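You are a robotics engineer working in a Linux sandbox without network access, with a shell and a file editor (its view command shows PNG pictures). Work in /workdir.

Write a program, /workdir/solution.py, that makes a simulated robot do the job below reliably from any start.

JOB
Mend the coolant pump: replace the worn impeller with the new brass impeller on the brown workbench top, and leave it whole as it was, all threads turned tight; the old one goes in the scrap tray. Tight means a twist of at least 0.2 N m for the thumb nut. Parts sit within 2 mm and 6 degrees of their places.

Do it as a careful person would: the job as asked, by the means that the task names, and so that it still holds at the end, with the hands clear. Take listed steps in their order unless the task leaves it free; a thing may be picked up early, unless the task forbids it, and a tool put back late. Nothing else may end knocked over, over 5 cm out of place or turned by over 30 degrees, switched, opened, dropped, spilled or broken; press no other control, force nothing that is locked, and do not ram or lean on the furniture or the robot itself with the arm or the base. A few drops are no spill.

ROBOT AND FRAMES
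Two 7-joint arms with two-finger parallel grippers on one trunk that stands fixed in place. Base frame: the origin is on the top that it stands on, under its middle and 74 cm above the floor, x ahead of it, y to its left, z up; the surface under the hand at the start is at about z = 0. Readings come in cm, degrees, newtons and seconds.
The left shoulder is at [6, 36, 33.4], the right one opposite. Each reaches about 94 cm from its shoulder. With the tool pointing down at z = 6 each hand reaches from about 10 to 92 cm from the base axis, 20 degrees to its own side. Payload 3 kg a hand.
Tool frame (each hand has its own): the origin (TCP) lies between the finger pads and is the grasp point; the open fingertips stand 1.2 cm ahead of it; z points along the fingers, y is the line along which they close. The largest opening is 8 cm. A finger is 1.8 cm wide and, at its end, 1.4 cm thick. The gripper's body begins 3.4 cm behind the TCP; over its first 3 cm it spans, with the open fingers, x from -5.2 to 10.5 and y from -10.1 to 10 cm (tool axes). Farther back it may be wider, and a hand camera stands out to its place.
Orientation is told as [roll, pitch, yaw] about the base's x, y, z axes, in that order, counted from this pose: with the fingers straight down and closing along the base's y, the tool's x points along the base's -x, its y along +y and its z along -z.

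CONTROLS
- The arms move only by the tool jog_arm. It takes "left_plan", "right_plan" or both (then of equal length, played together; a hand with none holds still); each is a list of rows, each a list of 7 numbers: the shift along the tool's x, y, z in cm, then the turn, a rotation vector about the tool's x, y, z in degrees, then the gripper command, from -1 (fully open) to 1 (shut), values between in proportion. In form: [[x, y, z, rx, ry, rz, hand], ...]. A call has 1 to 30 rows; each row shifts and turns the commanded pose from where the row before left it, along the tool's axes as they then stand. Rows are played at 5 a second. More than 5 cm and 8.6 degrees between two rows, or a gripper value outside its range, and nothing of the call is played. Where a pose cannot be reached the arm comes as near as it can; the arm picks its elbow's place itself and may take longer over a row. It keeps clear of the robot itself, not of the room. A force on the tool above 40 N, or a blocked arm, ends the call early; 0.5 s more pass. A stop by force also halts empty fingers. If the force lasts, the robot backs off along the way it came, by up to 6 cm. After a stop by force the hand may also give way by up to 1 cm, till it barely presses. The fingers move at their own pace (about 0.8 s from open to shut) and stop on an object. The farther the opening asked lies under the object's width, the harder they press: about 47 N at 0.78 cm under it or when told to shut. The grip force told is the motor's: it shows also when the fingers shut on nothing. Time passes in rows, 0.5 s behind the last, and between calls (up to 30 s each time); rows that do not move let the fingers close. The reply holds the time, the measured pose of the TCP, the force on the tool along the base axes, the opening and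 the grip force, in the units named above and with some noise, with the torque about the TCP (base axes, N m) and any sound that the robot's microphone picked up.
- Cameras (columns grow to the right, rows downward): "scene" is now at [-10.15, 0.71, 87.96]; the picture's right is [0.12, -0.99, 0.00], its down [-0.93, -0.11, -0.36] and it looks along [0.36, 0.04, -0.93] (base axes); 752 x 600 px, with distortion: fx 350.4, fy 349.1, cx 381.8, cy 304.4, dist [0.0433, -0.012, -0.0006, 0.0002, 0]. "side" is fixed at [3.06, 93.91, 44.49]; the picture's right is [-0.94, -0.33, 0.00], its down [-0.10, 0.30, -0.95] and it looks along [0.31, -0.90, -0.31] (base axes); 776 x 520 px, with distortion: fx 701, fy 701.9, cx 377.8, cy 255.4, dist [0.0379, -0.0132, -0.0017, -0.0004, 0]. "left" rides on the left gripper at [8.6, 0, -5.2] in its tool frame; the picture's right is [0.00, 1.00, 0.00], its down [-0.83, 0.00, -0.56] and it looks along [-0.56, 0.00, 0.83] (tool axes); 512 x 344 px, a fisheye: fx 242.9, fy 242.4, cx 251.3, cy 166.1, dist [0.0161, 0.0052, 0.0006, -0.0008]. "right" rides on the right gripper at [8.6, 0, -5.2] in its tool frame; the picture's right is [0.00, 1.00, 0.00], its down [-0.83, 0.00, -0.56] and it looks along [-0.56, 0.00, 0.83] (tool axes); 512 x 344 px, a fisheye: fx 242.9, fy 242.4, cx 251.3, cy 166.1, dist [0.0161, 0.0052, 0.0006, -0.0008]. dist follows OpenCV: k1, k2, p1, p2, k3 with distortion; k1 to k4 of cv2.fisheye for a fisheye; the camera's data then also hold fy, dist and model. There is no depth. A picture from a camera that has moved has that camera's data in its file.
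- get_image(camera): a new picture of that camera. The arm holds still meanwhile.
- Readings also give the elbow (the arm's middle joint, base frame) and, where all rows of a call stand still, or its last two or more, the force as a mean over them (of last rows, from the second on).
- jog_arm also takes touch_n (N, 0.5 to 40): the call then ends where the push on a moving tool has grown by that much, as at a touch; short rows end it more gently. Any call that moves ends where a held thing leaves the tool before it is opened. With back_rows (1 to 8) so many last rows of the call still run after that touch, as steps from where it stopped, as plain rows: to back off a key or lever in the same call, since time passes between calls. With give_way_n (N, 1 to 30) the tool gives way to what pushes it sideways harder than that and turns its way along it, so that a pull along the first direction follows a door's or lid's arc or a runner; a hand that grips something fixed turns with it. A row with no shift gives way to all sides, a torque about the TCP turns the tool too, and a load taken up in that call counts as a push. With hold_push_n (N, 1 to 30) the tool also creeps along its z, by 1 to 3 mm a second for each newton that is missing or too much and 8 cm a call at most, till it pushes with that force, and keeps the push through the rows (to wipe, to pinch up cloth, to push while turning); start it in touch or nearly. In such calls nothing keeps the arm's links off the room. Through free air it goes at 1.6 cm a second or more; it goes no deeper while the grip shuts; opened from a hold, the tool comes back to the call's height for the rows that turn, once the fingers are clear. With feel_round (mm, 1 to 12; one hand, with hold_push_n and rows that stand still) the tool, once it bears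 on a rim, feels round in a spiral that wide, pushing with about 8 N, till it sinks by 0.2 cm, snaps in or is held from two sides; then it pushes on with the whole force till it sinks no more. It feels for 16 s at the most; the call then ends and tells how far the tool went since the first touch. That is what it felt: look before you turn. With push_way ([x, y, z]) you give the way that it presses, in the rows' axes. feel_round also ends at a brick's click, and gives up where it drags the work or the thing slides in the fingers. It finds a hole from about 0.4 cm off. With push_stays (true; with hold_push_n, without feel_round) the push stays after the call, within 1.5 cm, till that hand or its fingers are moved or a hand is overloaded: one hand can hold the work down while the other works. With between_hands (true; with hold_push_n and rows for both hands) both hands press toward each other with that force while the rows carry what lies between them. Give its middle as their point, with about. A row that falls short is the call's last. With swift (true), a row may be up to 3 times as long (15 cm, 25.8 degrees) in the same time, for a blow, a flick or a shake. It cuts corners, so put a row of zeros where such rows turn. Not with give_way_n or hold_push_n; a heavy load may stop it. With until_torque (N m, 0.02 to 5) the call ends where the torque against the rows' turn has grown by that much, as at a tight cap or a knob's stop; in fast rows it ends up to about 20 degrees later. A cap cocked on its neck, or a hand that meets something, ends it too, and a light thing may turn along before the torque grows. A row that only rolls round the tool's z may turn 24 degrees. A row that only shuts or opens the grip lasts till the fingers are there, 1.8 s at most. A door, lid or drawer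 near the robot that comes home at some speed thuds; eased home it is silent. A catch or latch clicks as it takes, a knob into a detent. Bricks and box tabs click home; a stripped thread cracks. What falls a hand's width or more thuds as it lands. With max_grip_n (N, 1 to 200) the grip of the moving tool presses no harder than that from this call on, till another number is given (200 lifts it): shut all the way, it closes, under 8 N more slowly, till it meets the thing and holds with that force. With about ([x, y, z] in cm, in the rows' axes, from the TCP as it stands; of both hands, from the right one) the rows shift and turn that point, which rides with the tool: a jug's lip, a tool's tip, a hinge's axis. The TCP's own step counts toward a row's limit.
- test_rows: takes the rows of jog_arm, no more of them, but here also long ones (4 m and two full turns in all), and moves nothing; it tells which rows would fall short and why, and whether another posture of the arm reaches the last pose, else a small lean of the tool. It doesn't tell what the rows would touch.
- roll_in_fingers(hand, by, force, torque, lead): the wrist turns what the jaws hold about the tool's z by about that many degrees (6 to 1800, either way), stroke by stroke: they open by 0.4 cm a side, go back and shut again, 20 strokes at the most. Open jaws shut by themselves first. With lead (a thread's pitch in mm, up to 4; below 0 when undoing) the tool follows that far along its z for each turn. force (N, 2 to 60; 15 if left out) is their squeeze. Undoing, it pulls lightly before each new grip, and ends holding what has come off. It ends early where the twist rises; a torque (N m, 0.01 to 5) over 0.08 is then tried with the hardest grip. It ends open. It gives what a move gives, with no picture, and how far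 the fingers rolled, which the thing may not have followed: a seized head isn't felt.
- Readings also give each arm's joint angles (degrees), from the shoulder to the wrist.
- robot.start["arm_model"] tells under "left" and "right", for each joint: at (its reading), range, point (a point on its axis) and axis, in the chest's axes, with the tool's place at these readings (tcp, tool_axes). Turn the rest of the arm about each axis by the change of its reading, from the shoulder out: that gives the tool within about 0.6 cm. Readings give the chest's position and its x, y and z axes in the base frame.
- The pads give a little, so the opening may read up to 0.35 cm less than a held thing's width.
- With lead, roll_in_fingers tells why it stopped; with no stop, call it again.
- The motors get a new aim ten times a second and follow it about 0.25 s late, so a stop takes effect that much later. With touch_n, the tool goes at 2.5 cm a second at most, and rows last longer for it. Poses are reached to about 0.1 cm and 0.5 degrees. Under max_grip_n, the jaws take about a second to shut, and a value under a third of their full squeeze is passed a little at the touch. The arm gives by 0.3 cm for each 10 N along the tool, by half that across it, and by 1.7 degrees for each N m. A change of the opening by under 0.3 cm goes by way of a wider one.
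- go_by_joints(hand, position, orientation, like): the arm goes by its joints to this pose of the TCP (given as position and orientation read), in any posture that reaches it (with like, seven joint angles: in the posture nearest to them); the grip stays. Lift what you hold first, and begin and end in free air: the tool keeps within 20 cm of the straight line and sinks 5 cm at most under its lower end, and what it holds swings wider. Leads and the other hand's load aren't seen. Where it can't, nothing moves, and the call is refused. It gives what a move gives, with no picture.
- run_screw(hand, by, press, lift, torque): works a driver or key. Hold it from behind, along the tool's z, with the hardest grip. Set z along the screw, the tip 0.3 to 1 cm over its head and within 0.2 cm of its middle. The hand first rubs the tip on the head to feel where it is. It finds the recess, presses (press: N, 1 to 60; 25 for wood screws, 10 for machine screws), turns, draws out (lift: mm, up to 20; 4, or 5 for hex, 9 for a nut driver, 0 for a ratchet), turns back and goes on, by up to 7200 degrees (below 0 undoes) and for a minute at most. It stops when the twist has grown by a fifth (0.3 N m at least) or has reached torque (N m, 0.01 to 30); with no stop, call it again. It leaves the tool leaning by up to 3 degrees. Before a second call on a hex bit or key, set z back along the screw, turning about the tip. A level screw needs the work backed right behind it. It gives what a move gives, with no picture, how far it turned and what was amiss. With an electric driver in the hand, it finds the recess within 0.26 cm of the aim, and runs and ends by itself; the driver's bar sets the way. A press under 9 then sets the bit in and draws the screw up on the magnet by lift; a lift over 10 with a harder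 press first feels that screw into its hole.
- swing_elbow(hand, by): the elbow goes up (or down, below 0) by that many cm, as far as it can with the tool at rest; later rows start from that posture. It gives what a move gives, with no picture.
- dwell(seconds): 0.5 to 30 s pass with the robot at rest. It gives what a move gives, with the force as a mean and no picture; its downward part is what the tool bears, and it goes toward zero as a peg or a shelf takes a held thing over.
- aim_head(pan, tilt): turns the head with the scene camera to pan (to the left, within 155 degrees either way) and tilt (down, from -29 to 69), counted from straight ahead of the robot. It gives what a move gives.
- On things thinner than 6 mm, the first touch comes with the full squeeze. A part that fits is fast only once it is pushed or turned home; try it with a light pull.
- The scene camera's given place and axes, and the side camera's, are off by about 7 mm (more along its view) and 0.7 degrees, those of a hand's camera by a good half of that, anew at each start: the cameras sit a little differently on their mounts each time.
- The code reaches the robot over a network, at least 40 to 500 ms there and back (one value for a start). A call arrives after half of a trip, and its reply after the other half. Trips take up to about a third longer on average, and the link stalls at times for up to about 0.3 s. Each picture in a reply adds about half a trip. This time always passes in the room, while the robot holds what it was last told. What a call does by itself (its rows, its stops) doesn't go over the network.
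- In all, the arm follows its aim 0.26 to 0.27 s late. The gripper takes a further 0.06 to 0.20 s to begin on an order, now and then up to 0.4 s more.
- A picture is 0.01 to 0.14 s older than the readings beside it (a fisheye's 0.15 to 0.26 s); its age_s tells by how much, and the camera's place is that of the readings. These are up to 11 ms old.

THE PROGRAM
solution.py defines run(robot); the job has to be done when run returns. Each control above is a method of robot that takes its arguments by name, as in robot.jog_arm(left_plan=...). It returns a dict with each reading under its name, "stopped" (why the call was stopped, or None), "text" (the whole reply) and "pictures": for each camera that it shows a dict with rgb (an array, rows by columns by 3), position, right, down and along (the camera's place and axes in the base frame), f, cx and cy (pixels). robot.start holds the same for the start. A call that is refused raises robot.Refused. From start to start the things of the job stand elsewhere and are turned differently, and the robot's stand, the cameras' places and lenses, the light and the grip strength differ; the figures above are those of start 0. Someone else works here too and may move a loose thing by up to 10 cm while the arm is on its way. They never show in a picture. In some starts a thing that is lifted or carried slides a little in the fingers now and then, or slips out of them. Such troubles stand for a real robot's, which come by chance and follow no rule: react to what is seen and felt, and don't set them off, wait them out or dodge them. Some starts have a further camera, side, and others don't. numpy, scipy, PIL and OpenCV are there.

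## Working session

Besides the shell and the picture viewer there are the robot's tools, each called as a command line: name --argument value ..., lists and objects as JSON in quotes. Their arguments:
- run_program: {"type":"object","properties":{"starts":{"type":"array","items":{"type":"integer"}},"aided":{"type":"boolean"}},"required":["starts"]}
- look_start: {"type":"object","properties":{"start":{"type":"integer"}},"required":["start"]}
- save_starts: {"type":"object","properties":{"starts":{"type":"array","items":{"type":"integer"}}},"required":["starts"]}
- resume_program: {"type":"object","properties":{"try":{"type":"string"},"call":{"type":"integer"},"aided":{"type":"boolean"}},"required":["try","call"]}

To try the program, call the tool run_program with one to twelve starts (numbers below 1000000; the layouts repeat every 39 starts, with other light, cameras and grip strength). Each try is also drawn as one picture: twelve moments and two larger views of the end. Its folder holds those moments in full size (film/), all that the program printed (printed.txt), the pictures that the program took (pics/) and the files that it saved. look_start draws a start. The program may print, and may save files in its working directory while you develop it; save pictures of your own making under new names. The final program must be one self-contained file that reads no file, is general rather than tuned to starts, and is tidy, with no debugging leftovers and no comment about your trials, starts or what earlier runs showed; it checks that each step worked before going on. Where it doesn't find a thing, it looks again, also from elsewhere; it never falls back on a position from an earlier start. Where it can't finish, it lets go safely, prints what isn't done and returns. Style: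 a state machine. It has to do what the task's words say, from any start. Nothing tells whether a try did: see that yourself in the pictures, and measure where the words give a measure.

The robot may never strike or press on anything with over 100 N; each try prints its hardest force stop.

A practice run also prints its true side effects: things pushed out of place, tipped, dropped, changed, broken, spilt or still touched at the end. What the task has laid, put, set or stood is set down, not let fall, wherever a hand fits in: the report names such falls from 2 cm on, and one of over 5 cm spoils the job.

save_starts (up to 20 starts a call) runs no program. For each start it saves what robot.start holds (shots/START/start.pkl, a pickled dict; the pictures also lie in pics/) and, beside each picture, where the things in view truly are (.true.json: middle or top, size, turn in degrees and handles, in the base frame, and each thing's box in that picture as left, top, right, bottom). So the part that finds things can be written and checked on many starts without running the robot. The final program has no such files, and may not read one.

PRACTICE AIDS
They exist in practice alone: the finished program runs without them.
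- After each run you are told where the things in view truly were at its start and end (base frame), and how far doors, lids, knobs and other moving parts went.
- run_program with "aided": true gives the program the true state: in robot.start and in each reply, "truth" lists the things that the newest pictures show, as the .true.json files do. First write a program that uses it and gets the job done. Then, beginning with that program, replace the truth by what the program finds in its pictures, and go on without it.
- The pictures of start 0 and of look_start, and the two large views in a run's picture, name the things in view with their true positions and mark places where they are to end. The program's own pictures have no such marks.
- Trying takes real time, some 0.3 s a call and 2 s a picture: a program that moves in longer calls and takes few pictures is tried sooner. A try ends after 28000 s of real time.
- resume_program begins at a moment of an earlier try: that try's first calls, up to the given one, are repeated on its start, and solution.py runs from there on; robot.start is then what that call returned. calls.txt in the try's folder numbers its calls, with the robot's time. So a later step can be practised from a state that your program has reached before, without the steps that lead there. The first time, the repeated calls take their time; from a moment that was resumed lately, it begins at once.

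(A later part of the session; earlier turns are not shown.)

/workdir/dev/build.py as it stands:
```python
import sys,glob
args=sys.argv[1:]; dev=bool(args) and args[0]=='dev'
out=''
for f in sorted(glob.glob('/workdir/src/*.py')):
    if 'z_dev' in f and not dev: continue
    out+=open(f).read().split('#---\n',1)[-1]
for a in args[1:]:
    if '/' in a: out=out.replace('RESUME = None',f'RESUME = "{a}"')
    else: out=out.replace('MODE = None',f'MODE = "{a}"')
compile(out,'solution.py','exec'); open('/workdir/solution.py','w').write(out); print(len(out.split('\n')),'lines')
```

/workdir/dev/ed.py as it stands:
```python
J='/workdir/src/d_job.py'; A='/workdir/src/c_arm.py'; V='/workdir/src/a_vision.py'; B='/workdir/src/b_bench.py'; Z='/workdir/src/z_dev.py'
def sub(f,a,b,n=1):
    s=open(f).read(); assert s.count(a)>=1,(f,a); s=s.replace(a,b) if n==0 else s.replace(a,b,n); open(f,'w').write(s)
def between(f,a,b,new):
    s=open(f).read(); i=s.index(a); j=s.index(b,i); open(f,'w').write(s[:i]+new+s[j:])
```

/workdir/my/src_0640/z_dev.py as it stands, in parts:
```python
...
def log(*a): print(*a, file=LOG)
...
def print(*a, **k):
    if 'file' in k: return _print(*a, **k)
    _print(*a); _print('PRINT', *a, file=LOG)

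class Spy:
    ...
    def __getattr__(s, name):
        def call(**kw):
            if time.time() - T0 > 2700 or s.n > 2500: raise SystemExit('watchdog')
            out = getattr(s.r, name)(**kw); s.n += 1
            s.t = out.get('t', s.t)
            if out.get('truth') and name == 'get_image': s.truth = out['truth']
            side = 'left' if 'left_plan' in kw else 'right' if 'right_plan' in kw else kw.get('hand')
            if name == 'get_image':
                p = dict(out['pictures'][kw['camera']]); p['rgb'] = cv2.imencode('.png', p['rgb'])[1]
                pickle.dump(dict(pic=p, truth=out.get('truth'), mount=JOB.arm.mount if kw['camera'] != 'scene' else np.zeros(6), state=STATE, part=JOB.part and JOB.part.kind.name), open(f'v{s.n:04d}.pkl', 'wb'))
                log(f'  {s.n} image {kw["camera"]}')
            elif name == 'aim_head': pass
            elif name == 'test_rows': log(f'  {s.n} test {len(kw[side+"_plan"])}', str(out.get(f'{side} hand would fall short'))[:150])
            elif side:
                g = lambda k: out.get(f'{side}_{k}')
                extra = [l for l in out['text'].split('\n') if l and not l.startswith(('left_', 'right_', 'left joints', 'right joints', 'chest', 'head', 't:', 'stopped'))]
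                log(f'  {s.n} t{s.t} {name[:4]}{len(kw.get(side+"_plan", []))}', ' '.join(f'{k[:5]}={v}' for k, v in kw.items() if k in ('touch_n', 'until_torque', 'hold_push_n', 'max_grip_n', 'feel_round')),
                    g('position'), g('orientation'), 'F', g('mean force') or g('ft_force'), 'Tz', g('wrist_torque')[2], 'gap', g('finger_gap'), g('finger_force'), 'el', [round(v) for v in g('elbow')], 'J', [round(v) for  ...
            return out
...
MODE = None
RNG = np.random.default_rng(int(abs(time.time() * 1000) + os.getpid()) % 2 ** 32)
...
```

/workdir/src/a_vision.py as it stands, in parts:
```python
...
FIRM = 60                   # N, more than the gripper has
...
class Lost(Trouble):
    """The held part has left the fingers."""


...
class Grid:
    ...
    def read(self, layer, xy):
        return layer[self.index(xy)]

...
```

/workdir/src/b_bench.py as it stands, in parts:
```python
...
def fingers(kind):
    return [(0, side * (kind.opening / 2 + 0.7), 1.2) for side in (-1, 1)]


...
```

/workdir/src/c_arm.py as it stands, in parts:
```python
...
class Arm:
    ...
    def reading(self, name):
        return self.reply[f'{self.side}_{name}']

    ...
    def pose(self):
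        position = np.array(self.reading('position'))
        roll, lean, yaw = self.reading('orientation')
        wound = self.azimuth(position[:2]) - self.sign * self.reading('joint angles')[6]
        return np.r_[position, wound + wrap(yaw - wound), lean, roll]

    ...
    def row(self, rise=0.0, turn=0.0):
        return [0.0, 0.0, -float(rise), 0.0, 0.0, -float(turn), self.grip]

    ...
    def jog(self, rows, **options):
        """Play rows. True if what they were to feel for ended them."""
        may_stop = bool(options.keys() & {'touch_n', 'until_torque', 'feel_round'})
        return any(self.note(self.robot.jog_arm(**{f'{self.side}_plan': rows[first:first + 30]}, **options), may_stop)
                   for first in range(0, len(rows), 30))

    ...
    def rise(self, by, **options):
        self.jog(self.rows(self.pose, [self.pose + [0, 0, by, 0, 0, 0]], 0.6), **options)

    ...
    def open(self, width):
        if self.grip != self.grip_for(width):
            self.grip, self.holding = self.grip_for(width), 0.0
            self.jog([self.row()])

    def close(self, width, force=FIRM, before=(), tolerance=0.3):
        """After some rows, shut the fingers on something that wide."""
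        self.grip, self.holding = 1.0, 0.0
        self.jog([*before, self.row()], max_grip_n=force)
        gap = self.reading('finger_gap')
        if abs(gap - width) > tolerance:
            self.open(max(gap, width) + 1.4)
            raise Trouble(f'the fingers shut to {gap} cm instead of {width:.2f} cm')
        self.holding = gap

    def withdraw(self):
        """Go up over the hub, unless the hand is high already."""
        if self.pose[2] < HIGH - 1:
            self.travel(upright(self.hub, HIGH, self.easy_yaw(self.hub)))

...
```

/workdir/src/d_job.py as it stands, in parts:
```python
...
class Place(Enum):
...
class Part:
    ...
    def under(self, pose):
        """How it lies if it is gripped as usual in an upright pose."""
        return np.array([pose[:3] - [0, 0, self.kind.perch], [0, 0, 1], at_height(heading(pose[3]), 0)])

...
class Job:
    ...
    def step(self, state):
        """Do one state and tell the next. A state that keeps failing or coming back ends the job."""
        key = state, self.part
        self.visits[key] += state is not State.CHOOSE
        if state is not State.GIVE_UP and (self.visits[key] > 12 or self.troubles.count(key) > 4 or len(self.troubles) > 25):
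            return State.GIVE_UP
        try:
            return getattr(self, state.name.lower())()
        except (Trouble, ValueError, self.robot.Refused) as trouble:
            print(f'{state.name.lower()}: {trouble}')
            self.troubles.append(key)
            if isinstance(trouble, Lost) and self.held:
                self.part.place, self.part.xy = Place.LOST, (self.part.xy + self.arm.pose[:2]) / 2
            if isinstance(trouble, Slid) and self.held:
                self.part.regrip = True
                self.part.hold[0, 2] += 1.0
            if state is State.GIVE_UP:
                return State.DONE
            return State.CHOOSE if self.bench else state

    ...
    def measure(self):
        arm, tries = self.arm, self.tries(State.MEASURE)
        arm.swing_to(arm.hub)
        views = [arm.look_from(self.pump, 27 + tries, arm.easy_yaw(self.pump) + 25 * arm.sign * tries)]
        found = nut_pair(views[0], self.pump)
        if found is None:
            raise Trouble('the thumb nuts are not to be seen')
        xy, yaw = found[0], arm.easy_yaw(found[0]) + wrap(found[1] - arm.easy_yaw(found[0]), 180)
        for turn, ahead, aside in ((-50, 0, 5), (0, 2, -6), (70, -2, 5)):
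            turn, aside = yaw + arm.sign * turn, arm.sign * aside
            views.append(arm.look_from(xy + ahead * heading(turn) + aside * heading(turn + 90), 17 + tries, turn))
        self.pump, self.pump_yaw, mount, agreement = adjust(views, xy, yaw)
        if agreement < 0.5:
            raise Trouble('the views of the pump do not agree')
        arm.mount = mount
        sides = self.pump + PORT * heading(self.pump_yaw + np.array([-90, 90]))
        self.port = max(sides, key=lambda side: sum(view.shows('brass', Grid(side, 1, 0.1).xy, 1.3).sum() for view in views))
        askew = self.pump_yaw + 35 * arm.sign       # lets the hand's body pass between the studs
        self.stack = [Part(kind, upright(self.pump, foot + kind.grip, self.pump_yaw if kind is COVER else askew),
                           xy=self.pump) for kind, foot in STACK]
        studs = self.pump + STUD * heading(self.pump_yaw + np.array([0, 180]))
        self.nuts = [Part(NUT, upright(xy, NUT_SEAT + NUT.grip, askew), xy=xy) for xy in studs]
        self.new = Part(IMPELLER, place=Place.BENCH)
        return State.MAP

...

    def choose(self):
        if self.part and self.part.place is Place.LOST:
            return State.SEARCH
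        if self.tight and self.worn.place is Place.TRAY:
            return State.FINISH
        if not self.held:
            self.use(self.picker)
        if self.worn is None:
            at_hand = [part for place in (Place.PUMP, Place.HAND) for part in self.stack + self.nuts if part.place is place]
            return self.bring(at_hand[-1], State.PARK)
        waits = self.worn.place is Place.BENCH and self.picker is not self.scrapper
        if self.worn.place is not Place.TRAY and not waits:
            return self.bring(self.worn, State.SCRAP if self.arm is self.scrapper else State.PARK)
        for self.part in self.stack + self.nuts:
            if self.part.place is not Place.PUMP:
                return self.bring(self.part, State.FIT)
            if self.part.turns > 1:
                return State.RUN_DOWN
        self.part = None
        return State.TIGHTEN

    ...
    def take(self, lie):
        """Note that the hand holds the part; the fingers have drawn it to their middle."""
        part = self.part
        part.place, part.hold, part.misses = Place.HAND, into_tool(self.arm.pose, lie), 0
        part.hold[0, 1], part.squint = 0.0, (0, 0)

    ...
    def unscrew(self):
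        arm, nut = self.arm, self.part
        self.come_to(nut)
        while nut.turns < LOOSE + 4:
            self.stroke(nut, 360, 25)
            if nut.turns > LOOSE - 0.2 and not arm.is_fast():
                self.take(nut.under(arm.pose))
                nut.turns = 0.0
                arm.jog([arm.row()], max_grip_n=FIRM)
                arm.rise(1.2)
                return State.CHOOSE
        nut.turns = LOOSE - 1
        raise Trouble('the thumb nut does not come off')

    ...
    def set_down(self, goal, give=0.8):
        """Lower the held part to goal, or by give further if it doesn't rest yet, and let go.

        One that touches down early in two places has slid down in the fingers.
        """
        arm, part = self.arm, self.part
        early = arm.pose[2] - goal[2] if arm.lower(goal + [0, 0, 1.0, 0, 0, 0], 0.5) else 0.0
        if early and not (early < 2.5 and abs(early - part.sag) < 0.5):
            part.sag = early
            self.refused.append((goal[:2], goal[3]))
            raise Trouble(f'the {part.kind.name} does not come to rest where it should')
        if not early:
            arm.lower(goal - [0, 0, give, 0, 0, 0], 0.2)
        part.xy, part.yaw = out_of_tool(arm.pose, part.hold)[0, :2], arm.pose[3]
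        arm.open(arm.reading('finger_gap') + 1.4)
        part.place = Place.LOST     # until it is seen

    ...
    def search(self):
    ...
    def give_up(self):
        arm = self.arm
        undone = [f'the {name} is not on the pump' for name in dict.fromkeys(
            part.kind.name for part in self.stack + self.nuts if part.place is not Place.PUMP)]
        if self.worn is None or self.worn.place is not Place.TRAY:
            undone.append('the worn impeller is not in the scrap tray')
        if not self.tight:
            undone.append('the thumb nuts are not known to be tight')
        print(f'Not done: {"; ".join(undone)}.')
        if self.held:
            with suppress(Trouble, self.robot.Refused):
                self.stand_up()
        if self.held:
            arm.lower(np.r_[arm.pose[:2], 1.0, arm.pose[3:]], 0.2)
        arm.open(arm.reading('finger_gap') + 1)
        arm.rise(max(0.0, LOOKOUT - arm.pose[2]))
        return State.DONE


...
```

```bash
cd /workdir/runs; for s in 2 101 38; do echo "--- $s"; for n in $(grep -n "above its seat" 040_start$s/log.txt | cut -d: -f1); do sed -n "$((n-12)),$((n))p" 040_start$s/log.txt | cut -c1-150 | grep -v " test "; done; done
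```

```text
--- 2
== FIT chamber call 319 t 631.6 cpu 32
  321 t635.5 jog_15  [22.47, -10.04, 13.43] [0.2, 0.0, -124.7] F [0.7, 0.1, -1.3] Tz -0.02 gap 5.77 39.8 el [8, 22, 63] J [94, 11, -23]  
  322 t639.2 jog_15 touch=4 [22.47, -10.15, 6.26] [0.2, 0.0, -124.6] F [0.2, -0.4, -1.7] Tz -0.02 gap 5.77 40.3 el [8, 17, 60] J [92, 22, -18]  
  323 t640.2 jog_1  [22.36, -10.03, 6.29] [-0.2, -0.2, -124.7] F [-0.6, 0.6, -1.8] Tz 0.03 gap 5.77 39.7 el [8, 17, 60] J [91, 22, -18]  
  324 t643.1 jog_11 touch=4 [22.44, -10.14, 4.16] [0.0, 0.0, -124.7] F [-0.8, 0.0, 0.9] Tz 0.05 gap 5.77 40.1 el [9, 15, 59] J [89, 26, -16] STOP stop
  325 t644.8 jog_5 hold_=7 [22.44, -10.15, 4.16] [0.0, 0.0, -124.8] F [-0.69, 1.5, 4.8] Tz -0.03 gap 5.77 39.7 el [9, 15, 59] J [89, 26, -16]  
  326 t648.3 jog_12 hold_=7 until=0.08 [22.42, -10.1, 4.15] [0.1, 0.0, -115.7] F [0.7, -2.0, 3.4] Tz 0.05 gap 5.76 39.5 el [8, 15, 59] J [91, 26, -17]
  327 t650.0 jog_5 hold_=7 [22.42, -10.11, 4.15] [0.1, 0.0, -115.6] F [0.35, -0.16, 5.0] Tz 0.04 gap 5.78 39.8 el [8, 15, 59] J [91, 26, -17]  
  328 t653.5 jog_12 hold_=7 until=0.08 [22.35, -10.08, 4.16] [0.1, 0.1, -133.8] F [-1.2, -1.9, 5.5] Tz 0.0 gap 5.78 39.9 el [9, 15, 59] J [86, 25, -13
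  329 t655.1 jog_5 hold_=7 [22.35, -10.07, 4.16] [0.1, 0.1, -133.8] F [-0.52, -0.78, 5.8] Tz 0.06 gap 5.78 39.6 el [9, 15, 59] J [86, 25, -13]  
  330 t656.6 jog_4  [22.35, -10.04, 5.85] [0.1, 0.1, -133.9] F [1.2, 0.4, -0.7] Tz 0.0 gap 5.78 39.7 el [9, 17, 60] J [87, 22, -14]  
PRINT fit: the chamber stays 0.3 cm above its seat
== FIT chamber call 373 t 738.2 cpu 47
  375 t744.2 jog_19  [22.34, -10.0, 13.5] [0.0, 0.1, -124.7] F [-0.3, 0.3, -1.8] Tz -0.01 gap 5.73 39.8 el [10, 23, 63] J [79, 10, -9]  
  376 t747.9 jog_15 touch=4 [22.45, -10.13, 6.26] [-0.1, 0.1, -124.7] F [-0.2, 0.2, -1.1] Tz 0.01 gap 5.73 40.1 el [11, 18, 60] J [77, 21, -6]  
  377 t748.8 jog_1  [22.47, -9.99, 6.41] [0.1, -0.2, -125.0] F [-0.3, 0.4, -2.1] Tz -0.01 gap 5.73 40.1 el [11, 18, 60] J [77, 21, -6]  
  378 t750.2 jog_11 touch=4 [22.42, -10.0, 5.93] [0.1, -0.2, -125.0] F [-0.1, -0.5, -1.5] Tz 0.01 gap 5.73 39.7 el [11, 18, 60] J [76, 21, -5] STOP st
  379 t753.3 jog_12 hold_=7 [22.54, -9.95, 4.15] [0.0, -0.2, -125.0] F [1.4, 1.17, 1.66] Tz 0.04 gap 5.73 40.0 el [12, 16, 59] J [76, 24, -4]  
  380 t758.4 jog_12 hold_=7 until=0.08 [22.54, -9.84, 4.18] [0.5, -0.3, -116.2] F [-1.1, -1.0, 6.0] Tz -0.08 gap 5.73 39.7 el [11, 16, 59] J [78, 24, 
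  381 t760.2 jog_5 hold_=7 [22.54, -9.84, 4.18] [0.3, -0.4, -116.1] F [0.09, 0.34, 5.74] Tz 0.01 gap 5.73 39.8 el [11, 16, 59] J [77, 24, -6]  
  382 t762.9 jog_12 hold_=7 until=0.08 [22.51, -9.9, 4.17] [0.4, -0.3, -123.5] F [0.3, -0.5, 0.4] Tz 0.0 gap 5.73 40.0 el [12, 16, 59] J [75, 24, -4] 
  383 t764.4 jog_4 hold_=7 [22.52, -9.91, 4.16] [0.1, -0.3, -123.6] F [-0.2, 1.78, 5.45] Tz -0.01 gap 5.73 39.8 el [12, 17, 59] J [75, 24, -4]  
  384 t765.9 jog_4  [22.53, -9.82, 5.91] [0.1, -0.3, -123.6] F [0.9, 0.9, -1.1] Tz -0.02 gap 5.73 40.5 el [12, 18, 60] J [75, 21, -4]  
PRINT fit: the chamber stays 0.2 cm above its seat
--- 101
  331 t626.5 jog_14  [27.43, -20.18, 13.55] [-0.3, -0.1, -124.6] F [-0.2, 0.4, -1.9] Tz 0.0 gap 5.76 47.4 el [25, 21, 56] J [24, 36, 48]  
  332 t630.2 jog_15 touch=4 [27.31, -20.04, 6.31] [0.1, 0.1, -125.1] F [0.6, 0.0, -0.9] Tz 0.01 gap 5.76 47.6 el [26, 19, 53] J [29, 43, 41]  
  333 t631.1 jog_1  [27.27, -20.1, 6.24] [0.0, 0.1, -125.0] F [-0.3, 0.6, -1.0] Tz -0.02 gap 5.76 47.6 el [26, 19, 52] J [29, 43, 40]  
  334 t632.0 jog_1  [27.41, -20.02, 6.36] [0.1, 0.1, -125.1] F [0.5, 1.2, -1.0] Tz -0.03 gap 5.76 48.1 el [26, 19, 52] J [29, 43, 41]  
  335 t632.9 jog_1  [27.37, -20.1, 6.31] [0.1, 0.1, -125.1] F [-0.8, -0.8, -1.1] Tz 0.0 gap 5.76 48.0 el [26, 19, 52] J [29, 43, 41]  
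  336 t634.4 jog_11 touch=4 [27.39, -20.1, 5.9] [0.1, -0.1, -124.8] F [-0.3, 0.2, -1.1] Tz -0.02 gap 5.76 47.9 el [26, 19, 52] J [29, 43, 40] STOP sto
  337 t637.3 jog_11 hold_=7 [27.46, -19.98, 4.12] [0.1, 0.0, -124.9] F [0.69, 1.37, 1.4] Tz -0.01 gap 5.76 48.2 el [27, 18, 51] J [31, 45, 38]  
  338 t642.0 jog_12 hold_=7 until=0.08 [27.5, -19.98, 4.12] [0.1, -0.4, -115.7] F [0.1, -1.8, 4.7] Tz 0.0 gap 5.76 47.7 el [26, 18, 51] J [32, 44, 37]
  339 t643.5 jog_4 hold_=7 [27.48, -19.93, 4.12] [0.1, -0.4, -115.6] F [0.6, -1.04, 5.33] Tz -0.04 gap 5.76 47.8 el [26, 18, 51] J [32, 44, 37]  
  340 t645.4 jog_12 hold_=7 until=0.08 [27.45, -19.95, 4.13] [0.5, -0.5, -120.1] F [1.3, -0.5, 0.6] Tz 0.0 gap 5.76 48.5 el [26, 18, 52] J [31, 44, 37
  341 t647.0 jog_4 hold_=7 [27.45, -19.96, 4.12] [0.2, -0.4, -120.3] F [0.47, 2.12, 5.44] Tz -0.03 gap 5.76 48.0 el [26, 18, 51] J [31, 45, 38]  
  342 t648.5 jog_4  [27.42, -19.9, 5.8] [0.2, -0.4, -120.2] F [0.2, 0.7, -1.7] Tz -0.02 gap 5.76 47.6 el [26, 18, 52] J [30, 43, 39]  
PRINT fit: the chamber stays 0.2 cm above its seat
--- 38
  260 t475.2 jog_1 max_g=60 [11.93, -12.12, 2.22] [0.0, 0.0, -107.3] F [0.13, -0.04, 0.1] Tz 0.05 gap 1.78 45.8 el [16, 16, 57] J [54, 30, 23]  
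== FIT impeller call 260 t 475.2 cpu 4
  262 t479.1 jog_16  [30.1, -19.48, 13.45] [0.0, -0.2, -80.6] F [0.2, -1.4, -0.3] Tz 0.0 gap 1.78 46.2 el [20, 19, 58] J [40, 28, 27]  
  263 t481.7 jog_10 touch=4 [30.07, -19.54, 8.91] [-0.4, 0.0, -80.1] F [0.4, -0.9, -0.5] Tz -0.02 gap 1.78 45.8 el [21, 18, 56] J [42, 33, 24]  
  264 t484.1 jog_10 touch=4 [30.09, -19.53, 7.24] [0.0, -0.2, -80.1] F [-0.6, -0.2, -0.9] Tz 0.01 gap 1.78 45.7 el [22, 17, 55] J [43, 35, 23] STOP st
  265 t485.9 jog_6 hold_=7 [30.06, -19.52, 6.98] [0.0, -0.1, -80.4] F [-0.44, 0.75, 4.79] Tz 0.0 gap 1.78 45.9 el [22, 17, 55] J [43, 36, 23]  
  266 t490.9 jog_12 hold_=7 until=0.08 [30.07, -19.52, 6.97] [0.2, -0.4, -71.6] F [0.0, 0.1, 8.3] Tz -0.06 gap 1.78 45.5 el [21, 17, 55] J [45, 35, 21
  267 t492.5 jog_5 hold_=7 [30.07, -19.52, 6.97] [0.2, -0.5, -71.6] F [0.25, -0.39, 5.87] Tz -0.02 gap 1.78 46.2 el [21, 17, 55] J [45, 35, 21]  
  268 t496.6 jog_12 hold_=7 until=0.08 [30.05, -19.53, 6.97] [0.2, -0.3, -83.3] F [0.3, -0.3, -0.4] Tz 0.03 gap 1.78 46.1 el [22, 17, 55] J [43, 36, 2
  269 t498.2 jog_5 hold_=7 [30.05, -19.53, 6.96] [0.3, -0.4, -83.3] F [-0.19, 0.49, 5.47] Tz 0.01 gap 1.78 46.1 el [22, 17, 55] J [43, 36, 23]  
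  270 t499.8 jog_4  [30.05, -19.48, 8.71] [0.2, -0.2, -83.4] F [0.4, -0.6, -0.3] Tz 0.02 gap 1.78 45.9 el [21, 17, 56] J [42, 34, 24]  
PRINT fit: the impeller stays 0.3 cm above its seat
```

```bash
cd /workdir/runs; n=$(grep -n "^PRINT lift_off: stopped" 040_start15/log.txt | head -1 | cut -d: -f1); sed -n "$((n-20)),$((n+16))p" 040_start15/log.txt | cut -c1-330 | grep -v " test "
```

```text
  208 t467.9 jog_22 touch=4 [17.15, -23.97, 2.76] [0.2, 0.1, -150.4] F [-0.5, 0.2, -1.5] Tz 0.0 gap 5.76 49.5 el [11, 10, 53] J [79, 39, 1]  
  209 t470.1 jog_9 touch=4 [17.05, -23.9, 1.76] [0.0, 0.1, -149.9] F [0.1, -0.2, 0.5] Tz 0.02 gap 5.76 50.4 el [11, 10, 52] J [79, 40, 1] STOP stopped in row 7 (left hand): the force  
  210 t471.3 jog_1  [17.05, -23.9, 1.75] [0.0, 0.1, -149.9] F [-0.24, 0.08, -0.11] Tz -0.03 gap 7.15 0.0 el [11, 10, 52] J [79, 40, 1]  
  212 t473.8 jog_7  [16.96, -23.93, 13.54] [0.0, 0.1, -149.9] F [0.3, -0.8, 0.6] Tz -0.01 gap 7.15 0.1 el [10, 15, 58] J [77, 26, 2]  
  213 t474.8 jog_1  [16.96, -23.94, 13.54] [0.0, 0.1, -149.9] F [0.02, -0.1, 0.0] Tz 0.04 gap 7.15 0.1 el [10, 15, 58] J [77, 26, 2]  
  214 image left
SEEN 214 chamber 13.5 True err [0.02 0.02] yaw -4.9 true [17.0, -23.9, 1.3] 0
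== INSPECT impeller call 214 t 474.8 cpu 34
  216 t478.9 jog_13  [30.81, -23.44, 13.44] [-0.2, 0.0, -80.2] F [0.9, -0.3, 0.4] Tz 0.01 gap 7.15 0.0 el [13, 14, 56] J [78, 31, -12]  
  217 t479.9 jog_1  [30.8, -23.45, 13.44] [-0.2, 0.0, -80.2] F [-0.15, 0.09, 0.37] Tz 0.02 gap 7.15 0.1 el [13, 14, 56] J [78, 31, -12]  
  218 image left
== LIFT_OFF impeller call 218 t 479.9 cpu 35
  220 t482.6 jog_6  [29.91, -19.41, 13.54] [-0.2, 0.0, -80.2] F [-0.7, -0.9, -0.1] Tz 0.0 gap 7.15 0.1 el [12, 16, 58] J [80, 26, -14]  
  221 t484.0 jog_1  [29.91, -19.41, 13.54] [0.2, -0.2, -80.2] F [-0.22, 0.04, 0.02] Tz -0.03 gap 3.27 0.1 el [11, 16, 59] J [80, 26, -14]  
  222 t487.2 jog_12 touch=4 [30.04, -19.42, 7.73] [-0.3, 0.0, -80.3] F [-1.3, 0.3, -0.3] Tz -0.03 gap 3.27 0.0 el [13, 13, 56] J [78, 32, -12]  
  223 t488.8 jog_4 touch=4 [30.0, -19.41, 6.67] [-0.3, 0.0, -80.3] F [-0.1, -0.7, 0.5] Tz 0.03 gap 3.27 0.1 el [13, 13, 55] J [78, 34, -11]  
  224 t490.4 jog_1 max_g=60 [30.03, -19.34, 6.7] [0.1, 0.2, -80.2] F [0.18, 0.01, 0.58] Tz -0.01 gap 1.76 49.6 el [13, 13, 55] J [78, 34, -11] STOP stopped in row 1 (left hand): the force  stops so far: 1, the hardest at 40 N
PRINT lift_off: stopped in row 1 (left hand): the force on the tool passed its limit at 40 N (the readings are from after the stop); the commanded pose is now the measured one
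== LIFT_OFF impeller call 224 t 490.4 cpu 35
  226 t492.7 jog_6  [29.98, -19.38, 13.5] [0.2, 0.2, -80.2] F [0.0, 0.1, -0.9] Tz -0.02 gap 1.76 50.2 el [12, 16, 58] J [79, 26, -12]  stops so far: 1, the hardest at 40 N
  227 t493.9 jog_1  [29.98, -19.38, 13.49] [0.2, 0.2, -80.2] F [-0.12, -0.06, 0.0] Tz 0.02 gap 3.28 0.1 el [12, 16, 58] J [79, 26, -12]  stops so far: 1, the hardest at 40 N
  228 t497.1 jog_12 touch=4 [30.02, -19.56, 7.73] [-0.1, -0.2, -80.2] F [0.1, 0.2, 0.0] Tz 0.0 gap 3.28 0.0 el [13, 13, 56] J [77, 32, -10]  stops so far: 1, the hardest at 40 N
  229 t498.1 jog_1  [30.02, -19.52, 7.73] [-0.1, -0.3, -80.2] F [-0.2, -0.2, 0.2] Tz 0.01 gap 3.28 0.0 el [13, 14, 56] J [77, 32, -10]  stops so far: 1, the hardest at 40 N
  230 t499.1 jog_1  [30.03, -19.39, 7.72] [-0.1, -0.3, -80.2] F [-0.4, 0.2, -0.4] Tz 0.0 gap 3.28 0.0 el [13, 13, 56] J [77, 32, -10]  stops so far: 1, the hardest at 40 N
  231 t500.6 jog_4 touch=4 [29.97, -19.45, 6.66] [0.1, 0.2, -80.2] F [-0.4, -0.3, 0.0] Tz -0.02 gap 3.28 0.0 el [13, 13, 56] J [78, 34, -11]  stops so far: 1, the hardest at 40 N
  232 t502.0 jog_1 max_g=60 [30.04, -19.47, 6.66] [0.2, 0.1, -80.2] F [0.64, 0.04, 0.06] Tz 0.17 gap 1.02 50.3 el [13, 13, 55] J [78, 34, -11]  stops so far: 1, the hardest at 40 N
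  233 t503.2 jog_1  [29.99, -19.46, 6.62] [0.2, 0.1, -80.1] F [0.53, -0.21, 0.03] Tz 0.0 gap 3.21 0.1 el [13, 13, 55] J [78, 34, -11]  stops so far: 1, the hardest at 40 N
PRINT lift_off: the fingers shut to 1.02 cm instead of 1.86 cm
== LIFT_OFF impeller call 233 t 503.2 cpu 35
  235 t505.5 jog_6  [30.04, -19.44, 13.5] [-0.3, 0.4, -80.1] F [0.2, -0.1, 0.0] Tz 0.0 gap 3.21 0.0 el [12, 16, 59] J [79, 26, -12]  stops so far: 1, the hardest at 40 N
  236 t508.7 jog_12 touch=4 [30.07, -19.45, 7.82] [0.2, 0.2, -80.1] F [-0.6, 0.7, 0.4] Tz -0.02 gap 3.21 0.0 el [13, 13, 56] J [77, 32, -11]  stops so far: 1, the hardest at 40 N
  237 t510.2 jog_4 touch=4 [29.94, -19.38, 6.61] [-0.1, -0.3, -80.6] F [0.3, 0.5, -0.4] Tz 0.02 gap 3.21 0.1 el [13, 12, 55] J [78, 34, -11]  stops so far: 1, the hardest at 40 N
```

```bash
cd /workdir/dev; cat > t42.py <<'E'
import re,glob,numpy as np,collections
H=collections.defaultdict(list)
for f in sorted(glob.glob('/workdir/runs/03[3-8]*/log.txt')+glob.glob('/workdir/runs/040*/log.txt')):
    T=open(f).read()
    for blk in T.split('\n== ')[1:]:
        if not blk.startswith('FIT'): continue
        kind=blk.split()[1]; L=[l for l in blk.split('\n') if 'hold_=' in l]
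        if not L: continue
        z=eval(re.search(r'\[.*?\]',L[-1]).group())[2]
        seats={'chamber':(3.95,6.15),'impeller':(4.45,6.65),'cover':(8.3,),'thumb':(10.25,)}[kind]
        s=min(seats,key=lambda s:abs(z-s-0.3))
        H[kind,s].append((round(z-s,2),'above its' in blk,len(L),f[14:-8]))
for k,v in sorted(H.items()):
    h=np.array([x[0] for x in v]); print(k,len(v),'pct',np.percentile(h,[0,10,50,90,97]).round(2)); print('   ',[x for x in sorted(v) if x[0]>0.16 or x[1]])
E
python t42.py | cut -c1-1500
```

```text
('chamber', 3.95) 59 pct [-0.07 -0.04  0.02  0.16  0.24]
    [(0.17, True, 5, '040_start101'), (0.19, False, 1, '038_start38'), (0.21, True, 5, '040_start2'), (0.21, True, 5, '040_start2'), (0.34, True, 5, '033_start36'), (0.69, True, 5, '033_start36')]
('chamber', 6.15) 56 pct [-0.1  -0.05  0.    0.13  0.22]
    [(0.18, False, 1, '040_start38'), (0.21, True, 1, '034_start17'), (0.24, False, 1, '038_start17'), (0.28, True, 5, '034_start17')]
('cover', 8.3) 54 pct [-0.07 -0.05  0.01  0.1   0.17]
    [(0.18, False, 1, '038_start59'), (0.63, True, 5, '033_start29')]
('impeller', 4.45) 54 pct [-0.15 -0.1  -0.02  0.08  0.13]
    [(0.25, False, 1, '038_start9')]
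('impeller', 6.65) 55 pct [-0.11 -0.09 -0.04  0.07  0.16]
    [(0.22, False, 1, '035_start67'), (0.31, True, 5, '040_start38')]
('thumb', 10.25) 106 pct [-0.14 -0.06  0.    0.12  0.44]
    [(0.19, False, 1, '033_start36'), (0.2, False, 1, '038_start67'), (0.25, False, 2, '038_start2'), (0.37, False, 1, '040_start38'), (0.37, False, 1, '040_start9'), (0.45, False, 1, '038_start59'), (0.63, True, 1, '035_start70'), (0.66, True, 1, '034_start47'), (0.66, True, 1, '035_start70')]
```

```bash
cd /workdir/runs; awk '/^== (PICK|FIT|STAND_UP|PARK|LIFT_OFF) chamber/{p=1; print; next} /^==/{p=0} p && (/max_g/ || /hold_=/ || /STOP/ || /^SEEN/)' 040_start2/log.txt | cut -c1-135 | head -70
```

```text
== LIFT_OFF chamber call 208 t 449.2 cpu 30
  214 t464.4 jog_1 max_g=60 [22.45, -10.0, 6.08] [0.1, 0.0, -124.7] F [0.03, 0.02, 0.21] Tz 0.02 gap 5.77 40.0 el [11, 18, 60] J [80, 2
== PARK chamber call 215 t 465.9 cpu 31
  219 t477.4 jog_9 touch=4 [23.99, 4.05, 1.65] [0.0, 0.0, -74.4] F [-0.1, 1.1, -0.1] Tz 0.0 gap 5.77 40.1 el [13, 19, 60] J [68, 20, -3
SEEN 224 chamber 13.5 True err [-0.09  0.07] yaw -4.4 true [24.0, 4.0, 1.3] 0
== LIFT_OFF chamber call 246 t 514.0 cpu 31
  253 t526.8 jog_1 max_g=60 [22.43, -10.04, 4.04] [0.2, -0.3, -124.8] F [-0.12, -0.12, 0.26] Tz -0.02 gap 5.76 39.9 el [11, 16, 59] J [
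== PARK chamber call 254 t 529.1 cpu 31
  258 t539.9 jog_9 touch=4 [33.94, 0.95, 1.83] [0.1, -0.4, -104.6] F [-0.7, 0.7, 0.1] Tz 0.0 gap 5.76 39.9 el [16, 17, 59] J [67, 26, -
SEEN 263 chamber 13.5 True err [-0.04  0.05] yaw -4.6 true [34.0, 1.1, 1.3] 0
== PICK chamber call 307 t 614.5 cpu 31
SEEN 312 chamber 13.5 True err [-0.04 -0.1 ] yaw -4.6 true [34.0, 1.1, 1.3] 0
  319 t631.6 jog_1 max_g=60 [33.91, 0.95, 1.68] [-0.1, 0.2, -104.8] F [-0.08, 0.02, 0.23] Tz 0.0 gap 5.77 40.2 el [14, 16, 58] J [73, 2
== FIT chamber call 319 t 631.6 cpu 32
  324 t643.1 jog_11 touch=4 [22.44, -10.14, 4.16] [0.0, 0.0, -124.7] F [-0.8, 0.0, 0.9] Tz 0.05 gap 5.77 40.1 el [9, 15, 59] J [89, 26,
  325 t644.8 jog_5 hold_=7 [22.44, -10.15, 4.16] [0.0, 0.0, -124.8] F [-0.69, 1.5, 4.8] Tz -0.03 gap 5.77 39.7 el [9, 15, 59] J [89, 26
  326 t648.3 jog_12 hold_=7 until=0.08 [22.42, -10.1, 4.15] [0.1, 0.0, -115.7] F [0.7, -2.0, 3.4] Tz 0.05 gap 5.76 39.5 el [8, 15, 59] 
  327 t650.0 jog_5 hold_=7 [22.42, -10.11, 4.15] [0.1, 0.0, -115.6] F [0.35, -0.16, 5.0] Tz 0.04 gap 5.78 39.8 el [8, 15, 59] J [91, 26
  328 t653.5 jog_12 hold_=7 until=0.08 [22.35, -10.08, 4.16] [0.1, 0.1, -133.8] F [-1.2, -1.9, 5.5] Tz 0.0 gap 5.78 39.9 el [9, 15, 59]
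  329 t655.1 jog_5 hold_=7 [22.35, -10.07, 4.16] [0.1, 0.1, -133.8] F [-0.52, -0.78, 5.8] Tz 0.06 gap 5.78 39.6 el [9, 15, 59] J [86, 2
== STAND_UP chamber call 330 t 656.6 cpu 32
  334 t669.3 jog_8 touch=4 [31.05, 16.98, 1.96] [0.0, -0.3, -59.3] F [0.9, 0.1, -0.3] Tz -0.04 gap 5.78 39.7 el [18, 24, 61] J [45, 17,
== PICK chamber call 361 t 719.6 cpu 47
SEEN 366 chamber 13.5 True err [-0.11  0.05] yaw -6.3 true [31.0, 17.1, 1.3] 0
  373 t738.2 jog_1 max_g=60 [30.94, 17.17, 1.72] [-0.2, -0.2, -58.9] F [-0.03, 0.04, 0.46] Tz 0.02 gap 5.76 40.4 el [14, 20, 60] J [72,
== FIT chamber call 373 t 738.2 cpu 47
  378 t750.2 jog_11 touch=4 [22.42, -10.0, 5.93] [0.1, -0.2, -125.0] F [-0.1, -0.5, -1.5] Tz 0.01 gap 5.73 39.7 el [11, 18, 60] J [76, 
  379 t753.3 jog_12 hold_=7 [22.54, -9.95, 4.15] [0.0, -0.2, -125.0] F [1.4, 1.17, 1.66] Tz 0.04 gap 5.73 40.0 el [12, 16, 59] J [76, 2
  380 t758.4 jog_12 hold_=7 until=0.08 [22.54, -9.84, 4.18] [0.5, -0.3, -116.2] F [-1.1, -1.0, 6.0] Tz -0.08 gap 5.73 39.7 el [11, 16, 
  381 t760.2 jog_5 hold_=7 [22.54, -9.84, 4.18] [0.3, -0.4, -116.1] F [0.09, 0.34, 5.74] Tz 0.01 gap 5.73 39.8 el [11, 16, 59] J [77, 2
  382 t762.9 jog_12 hold_=7 until=0.08 [22.51, -9.9, 4.17] [0.4, -0.3, -123.5] F [0.3, -0.5, 0.4] Tz 0.0 gap 5.73 40.0 el [12, 16, 59] 
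  383 t764.4 jog_4 hold_=7 [22.52, -9.91, 4.16] [0.1, -0.3, -123.6] F [-0.2, 1.78, 5.45] Tz -0.01 gap 5.73 39.8 el [12, 17, 59] J [75, 
== STAND_UP chamber call 384 t 765.9 cpu 47
  388 t778.3 jog_7 touch=4 [31.06, 16.98, 1.96] [0.1, 0.0, -59.4] F [-0.1, -0.3, -2.0] Tz -0.02 gap 5.73 40.2 el [19, 25, 62] J [40, 16
== PICK chamber call 415 t 829.6 cpu 63
SEEN 420 chamber 13.5 True err [-0.08  0.02] yaw -6.4 true [31.1, 16.9, 1.3] 0
  425 t846.7 jog_1 max_g=60 [30.91, 16.85, 1.8] [0.0, 0.0, -59.4] F [0.08, 0.21, 0.38] Tz -0.05 gap 5.76 40.3 el [17, 22, 61] J [51, 18
== FIT chamber call 425 t 846.7 cpu 63
  430 t857.9 jog_11 touch=4 [22.37, -10.06, 5.81] [0.2, -0.1, -124.7] F [0.1, -0.2, -0.7] Tz 0.0 gap 5.76 39.9 el [7, 16, 59] J [98, 24
  431 t860.7 jog_11 hold_=7 [22.5, -9.95, 3.98] [0.1, -0.1, -124.6] F [1.03, 1.0, 1.05] Tz -0.01 gap 5.76 40.2 el [7, 15, 58] J [95, 27
== PICK chamber call 455 t 899.1 cpu 63
SEEN 460 chamber 13.5 True err [0.02 0.06] yaw -4.4 true [24.0, 4.0, 1.3] 0
  467 t916.3 jog_1 max_g=60 [24.02, 4.04, 1.69] [0.1, 0.2, -74.4] F [0.41, 0.07, 0.07] Tz 0.0 gap 5.78 39.9 el [10, 17, 60] J [85, 21, 
== FIT chamber call 467 t 916.3 cpu 64
  472 t927.3 jog_11 touch=4 [22.47, -10.07, 6.26] [-0.1, -0.2, -124.7] F [0.3, 0.5, -0.5] Tz 0.04 gap 5.78 39.9 el [5, 16, 59] J [105, 
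  473 t928.8 jog_4 hold_=7 [22.49, -10.1, 6.11] [0.2, -0.1, -124.7] F [-0.44, 1.47, 4.7] Tz 0.0 gap 5.78 40.0 el [5, 16, 59] J [105, 25
```

```bash
cd /workdir/dev; cat > e53.py <<'E'
from ed import *
between(A,"    def close(self, width","    def withdraw(self)",'''    def let_go(self):
        if self.grip == 1.0:
            self.open(self.reading('finger_gap') + 1.4)

    def close(self, width, force=FIRM, before=(), tolerance=0.3):
        """After some rows, shut the fingers on something that wide; where that fails, open them again."""
        self.grip, self.holding = 1.0, 0.0
        try:
            self.jog([*before, self.row()], max_grip_n=force)
            gap = self.reading('finger_gap')
            if abs(gap - width) > tolerance:
                raise (Lost if gap < width - 0.6 else Trouble)(f'the fingers shut to {gap} cm instead of {width:.2f} cm')
        except Trouble:
            self.open(max(self.reading('finger_gap'), width) + 1.4)
            raise
        self.holding = gap

''')
sub(V,'"""The held part has left the fingers."""','"""The part is not between the fingers, or no longer."""')
sub(J,"if isinstance(trouble, Lost) and self.held:","if isinstance(trouble, Lost) and self.part and not self.arm.holding:")
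sub(J,"""    def choose(self):
""","""    def choose(self):
        if not self.held:
            self.arm.let_go()
""")
sub(J,"""        arm.open(arm.reading('finger_gap') + 1.4)
        part.place = Place.LOST""","""        arm.let_go()
        part.place = Place.LOST""")
sub(J,"""        arm.open(arm.reading('finger_gap') + 1)
""","""        arm.let_go()
""")
E
PYTHONPATH=.:$PYTHONPATH python e53.py; cd ../runs; grep -h ADJUST 040_start101/log.txt; grep -h ADJUST 03[3-8]*/log.txt 040*/log.txt | sed -E 's/.*\] ([0-9.]+) (\[|None).*/\1/' | sort -n | tr '\n' ' '
```

```text
ADJUST 4 [ 27.36 -19.9 ] -90.05 [ 0.46 -0.03 -0.57] [ 0.   -0.81  0.06] 0.44 [27.5, -20.0, 7.9]
ADJUST 4 [ 27.42 -20.03] -89.91 [ 0.38 -0.12  0.16] [ 0.66 -0.2   0.16] 0.78 [27.5, -20.0, 7.9]
0.44 0.65 0.66 0.68 0.69 0.69 0.69 0.69 0.7 0.7 0.7 0.71 0.71 0.71 0.71 0.71 0.71 0.71 0.71 0.71 0.72 0.72 0.72 0.72 0.73 0.73 0.73 0.73 0.73 0.73 0.73 0.73 0.74 0.74 0.74 0.74 0.74 0.75 0.75 0.75 0.75 0.75 0.75 0.75 0.75 0.75 0.76 0.76 0.76 0.76 0.77 0.77 0.77 0.77 0.77 0.78 0.78 0.78 0.79 0.79 0.8 
```

```bash
cd /workdir/runs; cat 03[3-9]*/printed.txt 040*/printed.txt | sed -E 's/[-0-9.]+/N/g' | cut -c1-90 | sort | uniq -c | sort -rn | head -50; ls -d 03[3-9]* 040* | wc -l
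```

```text
     64 The pump is mended, and the worn impeller lies in the scrap trayN
     30 fit: the part has left the fingers
     19 park: the part has left the fingers
     12 pick: the fingers shut to N cm instead of N cm
      9 tighten: a thumb nut still turned
      8 search: the thumb nut is not to be seen
      8 fit: the chamber stays N cm above its seat
      5 stand_up: there is no room on the bench
      5 search: the left hand does not reach [  N  N   N N]
      5 retrieve: the thumb nut lies where no hand can grip it
      5 pick: the impeller cannot be gripped as usual
      5 park: stopped in row N (left hand): the force on the tool passed its limit at N N (the rea
      5 lift_off: the part has left the fingers
      5 lift_off: something is in the way
      4 retrieve: the fingers shut to N cm instead of N cm
      4 lift_off: the fingers shut to N cm instead of N cm
      4 fit: the left hand does not reach [ N N   N N]
      4     return any(selfNnote(selfNrobotNjog_arm(**{f'{selfNside}_plan': rows[first:first + N]}
      3 fit: the thumb nut stays N cm above its seat
      3 Not done: the thumb nut is not on the pump; the worn impeller is not in the scrap tray; th
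      3 Not done: the impeller is not on the pump; the chamber is not on the pump; the cover is no
      3   File "solutionNpy", line N, in fit
      2 search: stopped in row N (right hand): the force on the tool passed its limit at N N (the 
      2 scrap: the scrap tray is not where it was
      2 lift_off: stopped in row N (left hand): the force on the tool passed its limit at N N (the
      2 fit: the impeller stays N cm above its seat
      2 Traceback (most recent call last):
      2 <run_path>NSeated
      2   File "solutionNpy", line N, in stop
      2   File "solutionNpy", line N, in note
      2   File "solutionNpy", line N, in jog
      2   File "solutionNpy", line N, in <genexpr>
      2     ~~~~~~~~~^^^^^^^^^^^^^^^^^
      2     selfNopen(SHAFT_WIDTH + N)      # the fingers may have shut on the shaft or a stud
      2     def stop(w): raise Seated()
      2                ~~~~~~~~~^^^^^^^^^^^^^^^^^^^^^^^^^^^^^^^^^^^^^^^^^^^^^^^^^^^^^^^^^^^^^^^^^^
      2                for first in range(N, len(rows), N))
      2                  ^^^^^^^^^^^^^^
      2 
      1 scrap: the part has left the fingers
      1 retrieve: the part has left the fingers
      1 retrieve: the fingers do not get round the chamber
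      1 pick: the thumb nut is not where it was
      1 pick: the left hand does not get to [  N    N   N N]
      1 pick: the cover is not where it was
      1 pick: the cover cannot be gripped as usual
      1 pick: the chamber is not where it was
      1 measure: the views of the pump do not agree
      1 fit: the cover stays N cm above its seat
      1 Not done: the thumb nut is not on the pump; the thumb nuts are not known to be tightN
74
```

```bash
cd /workdir/dev; cat > e54.py <<'E'
from ed import *
sub(J,"if agreement < 0.5:","if agreement < 0.57:")
sub(J,"""                self.take(nut.under(arm.pose))
                nut.turns = 0.0
                arm.jog([arm.row()], max_grip_n=FIRM)
                arm.rise(1.2)
""","""                arm.jog([arm.row()], max_grip_n=FIRM)
                arm.rise(1.2)
                self.take(nut.under(arm.pose))
                nut.turns = 0.0
""")
sub(Z,"""            out = getattr(s.r, name)(**kw); s.n += 1
""","""            fake = False
            if MODE == 'fuzz' and name == 'jog_arm' and JOB.bench and not kw.keys() & {'touch_n', 'until_torque', 'feel_round'} and JOB.arm.pose[2] < 12.5:
                key = 'left_plan' if 'left_plan' in kw else 'right_plan'
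                p = 0.16 if 'max_grip_n' in kw and len(kw[key]) == 1 else 0.1 if 'hold_push_n' in kw else 0.03
                if RNG.random() < p:
                    fake = True; kw[key] = kw[key][:int(RNG.integers(1, min(len(kw[key]), 3 if len(kw[key]) > 4 and abs(kw[key][1][2]) > 1 else 30) + 1))]
            out = getattr(s.r, name)(**kw); s.n += 1
            if fake: out = dict(out, stopped='made-up stop')
""")
E
PYTHONPATH=.:$PYTHONPATH python e54.py; cd ..; python dev/build.py dev fuzz
```

```text
1980 lines
```

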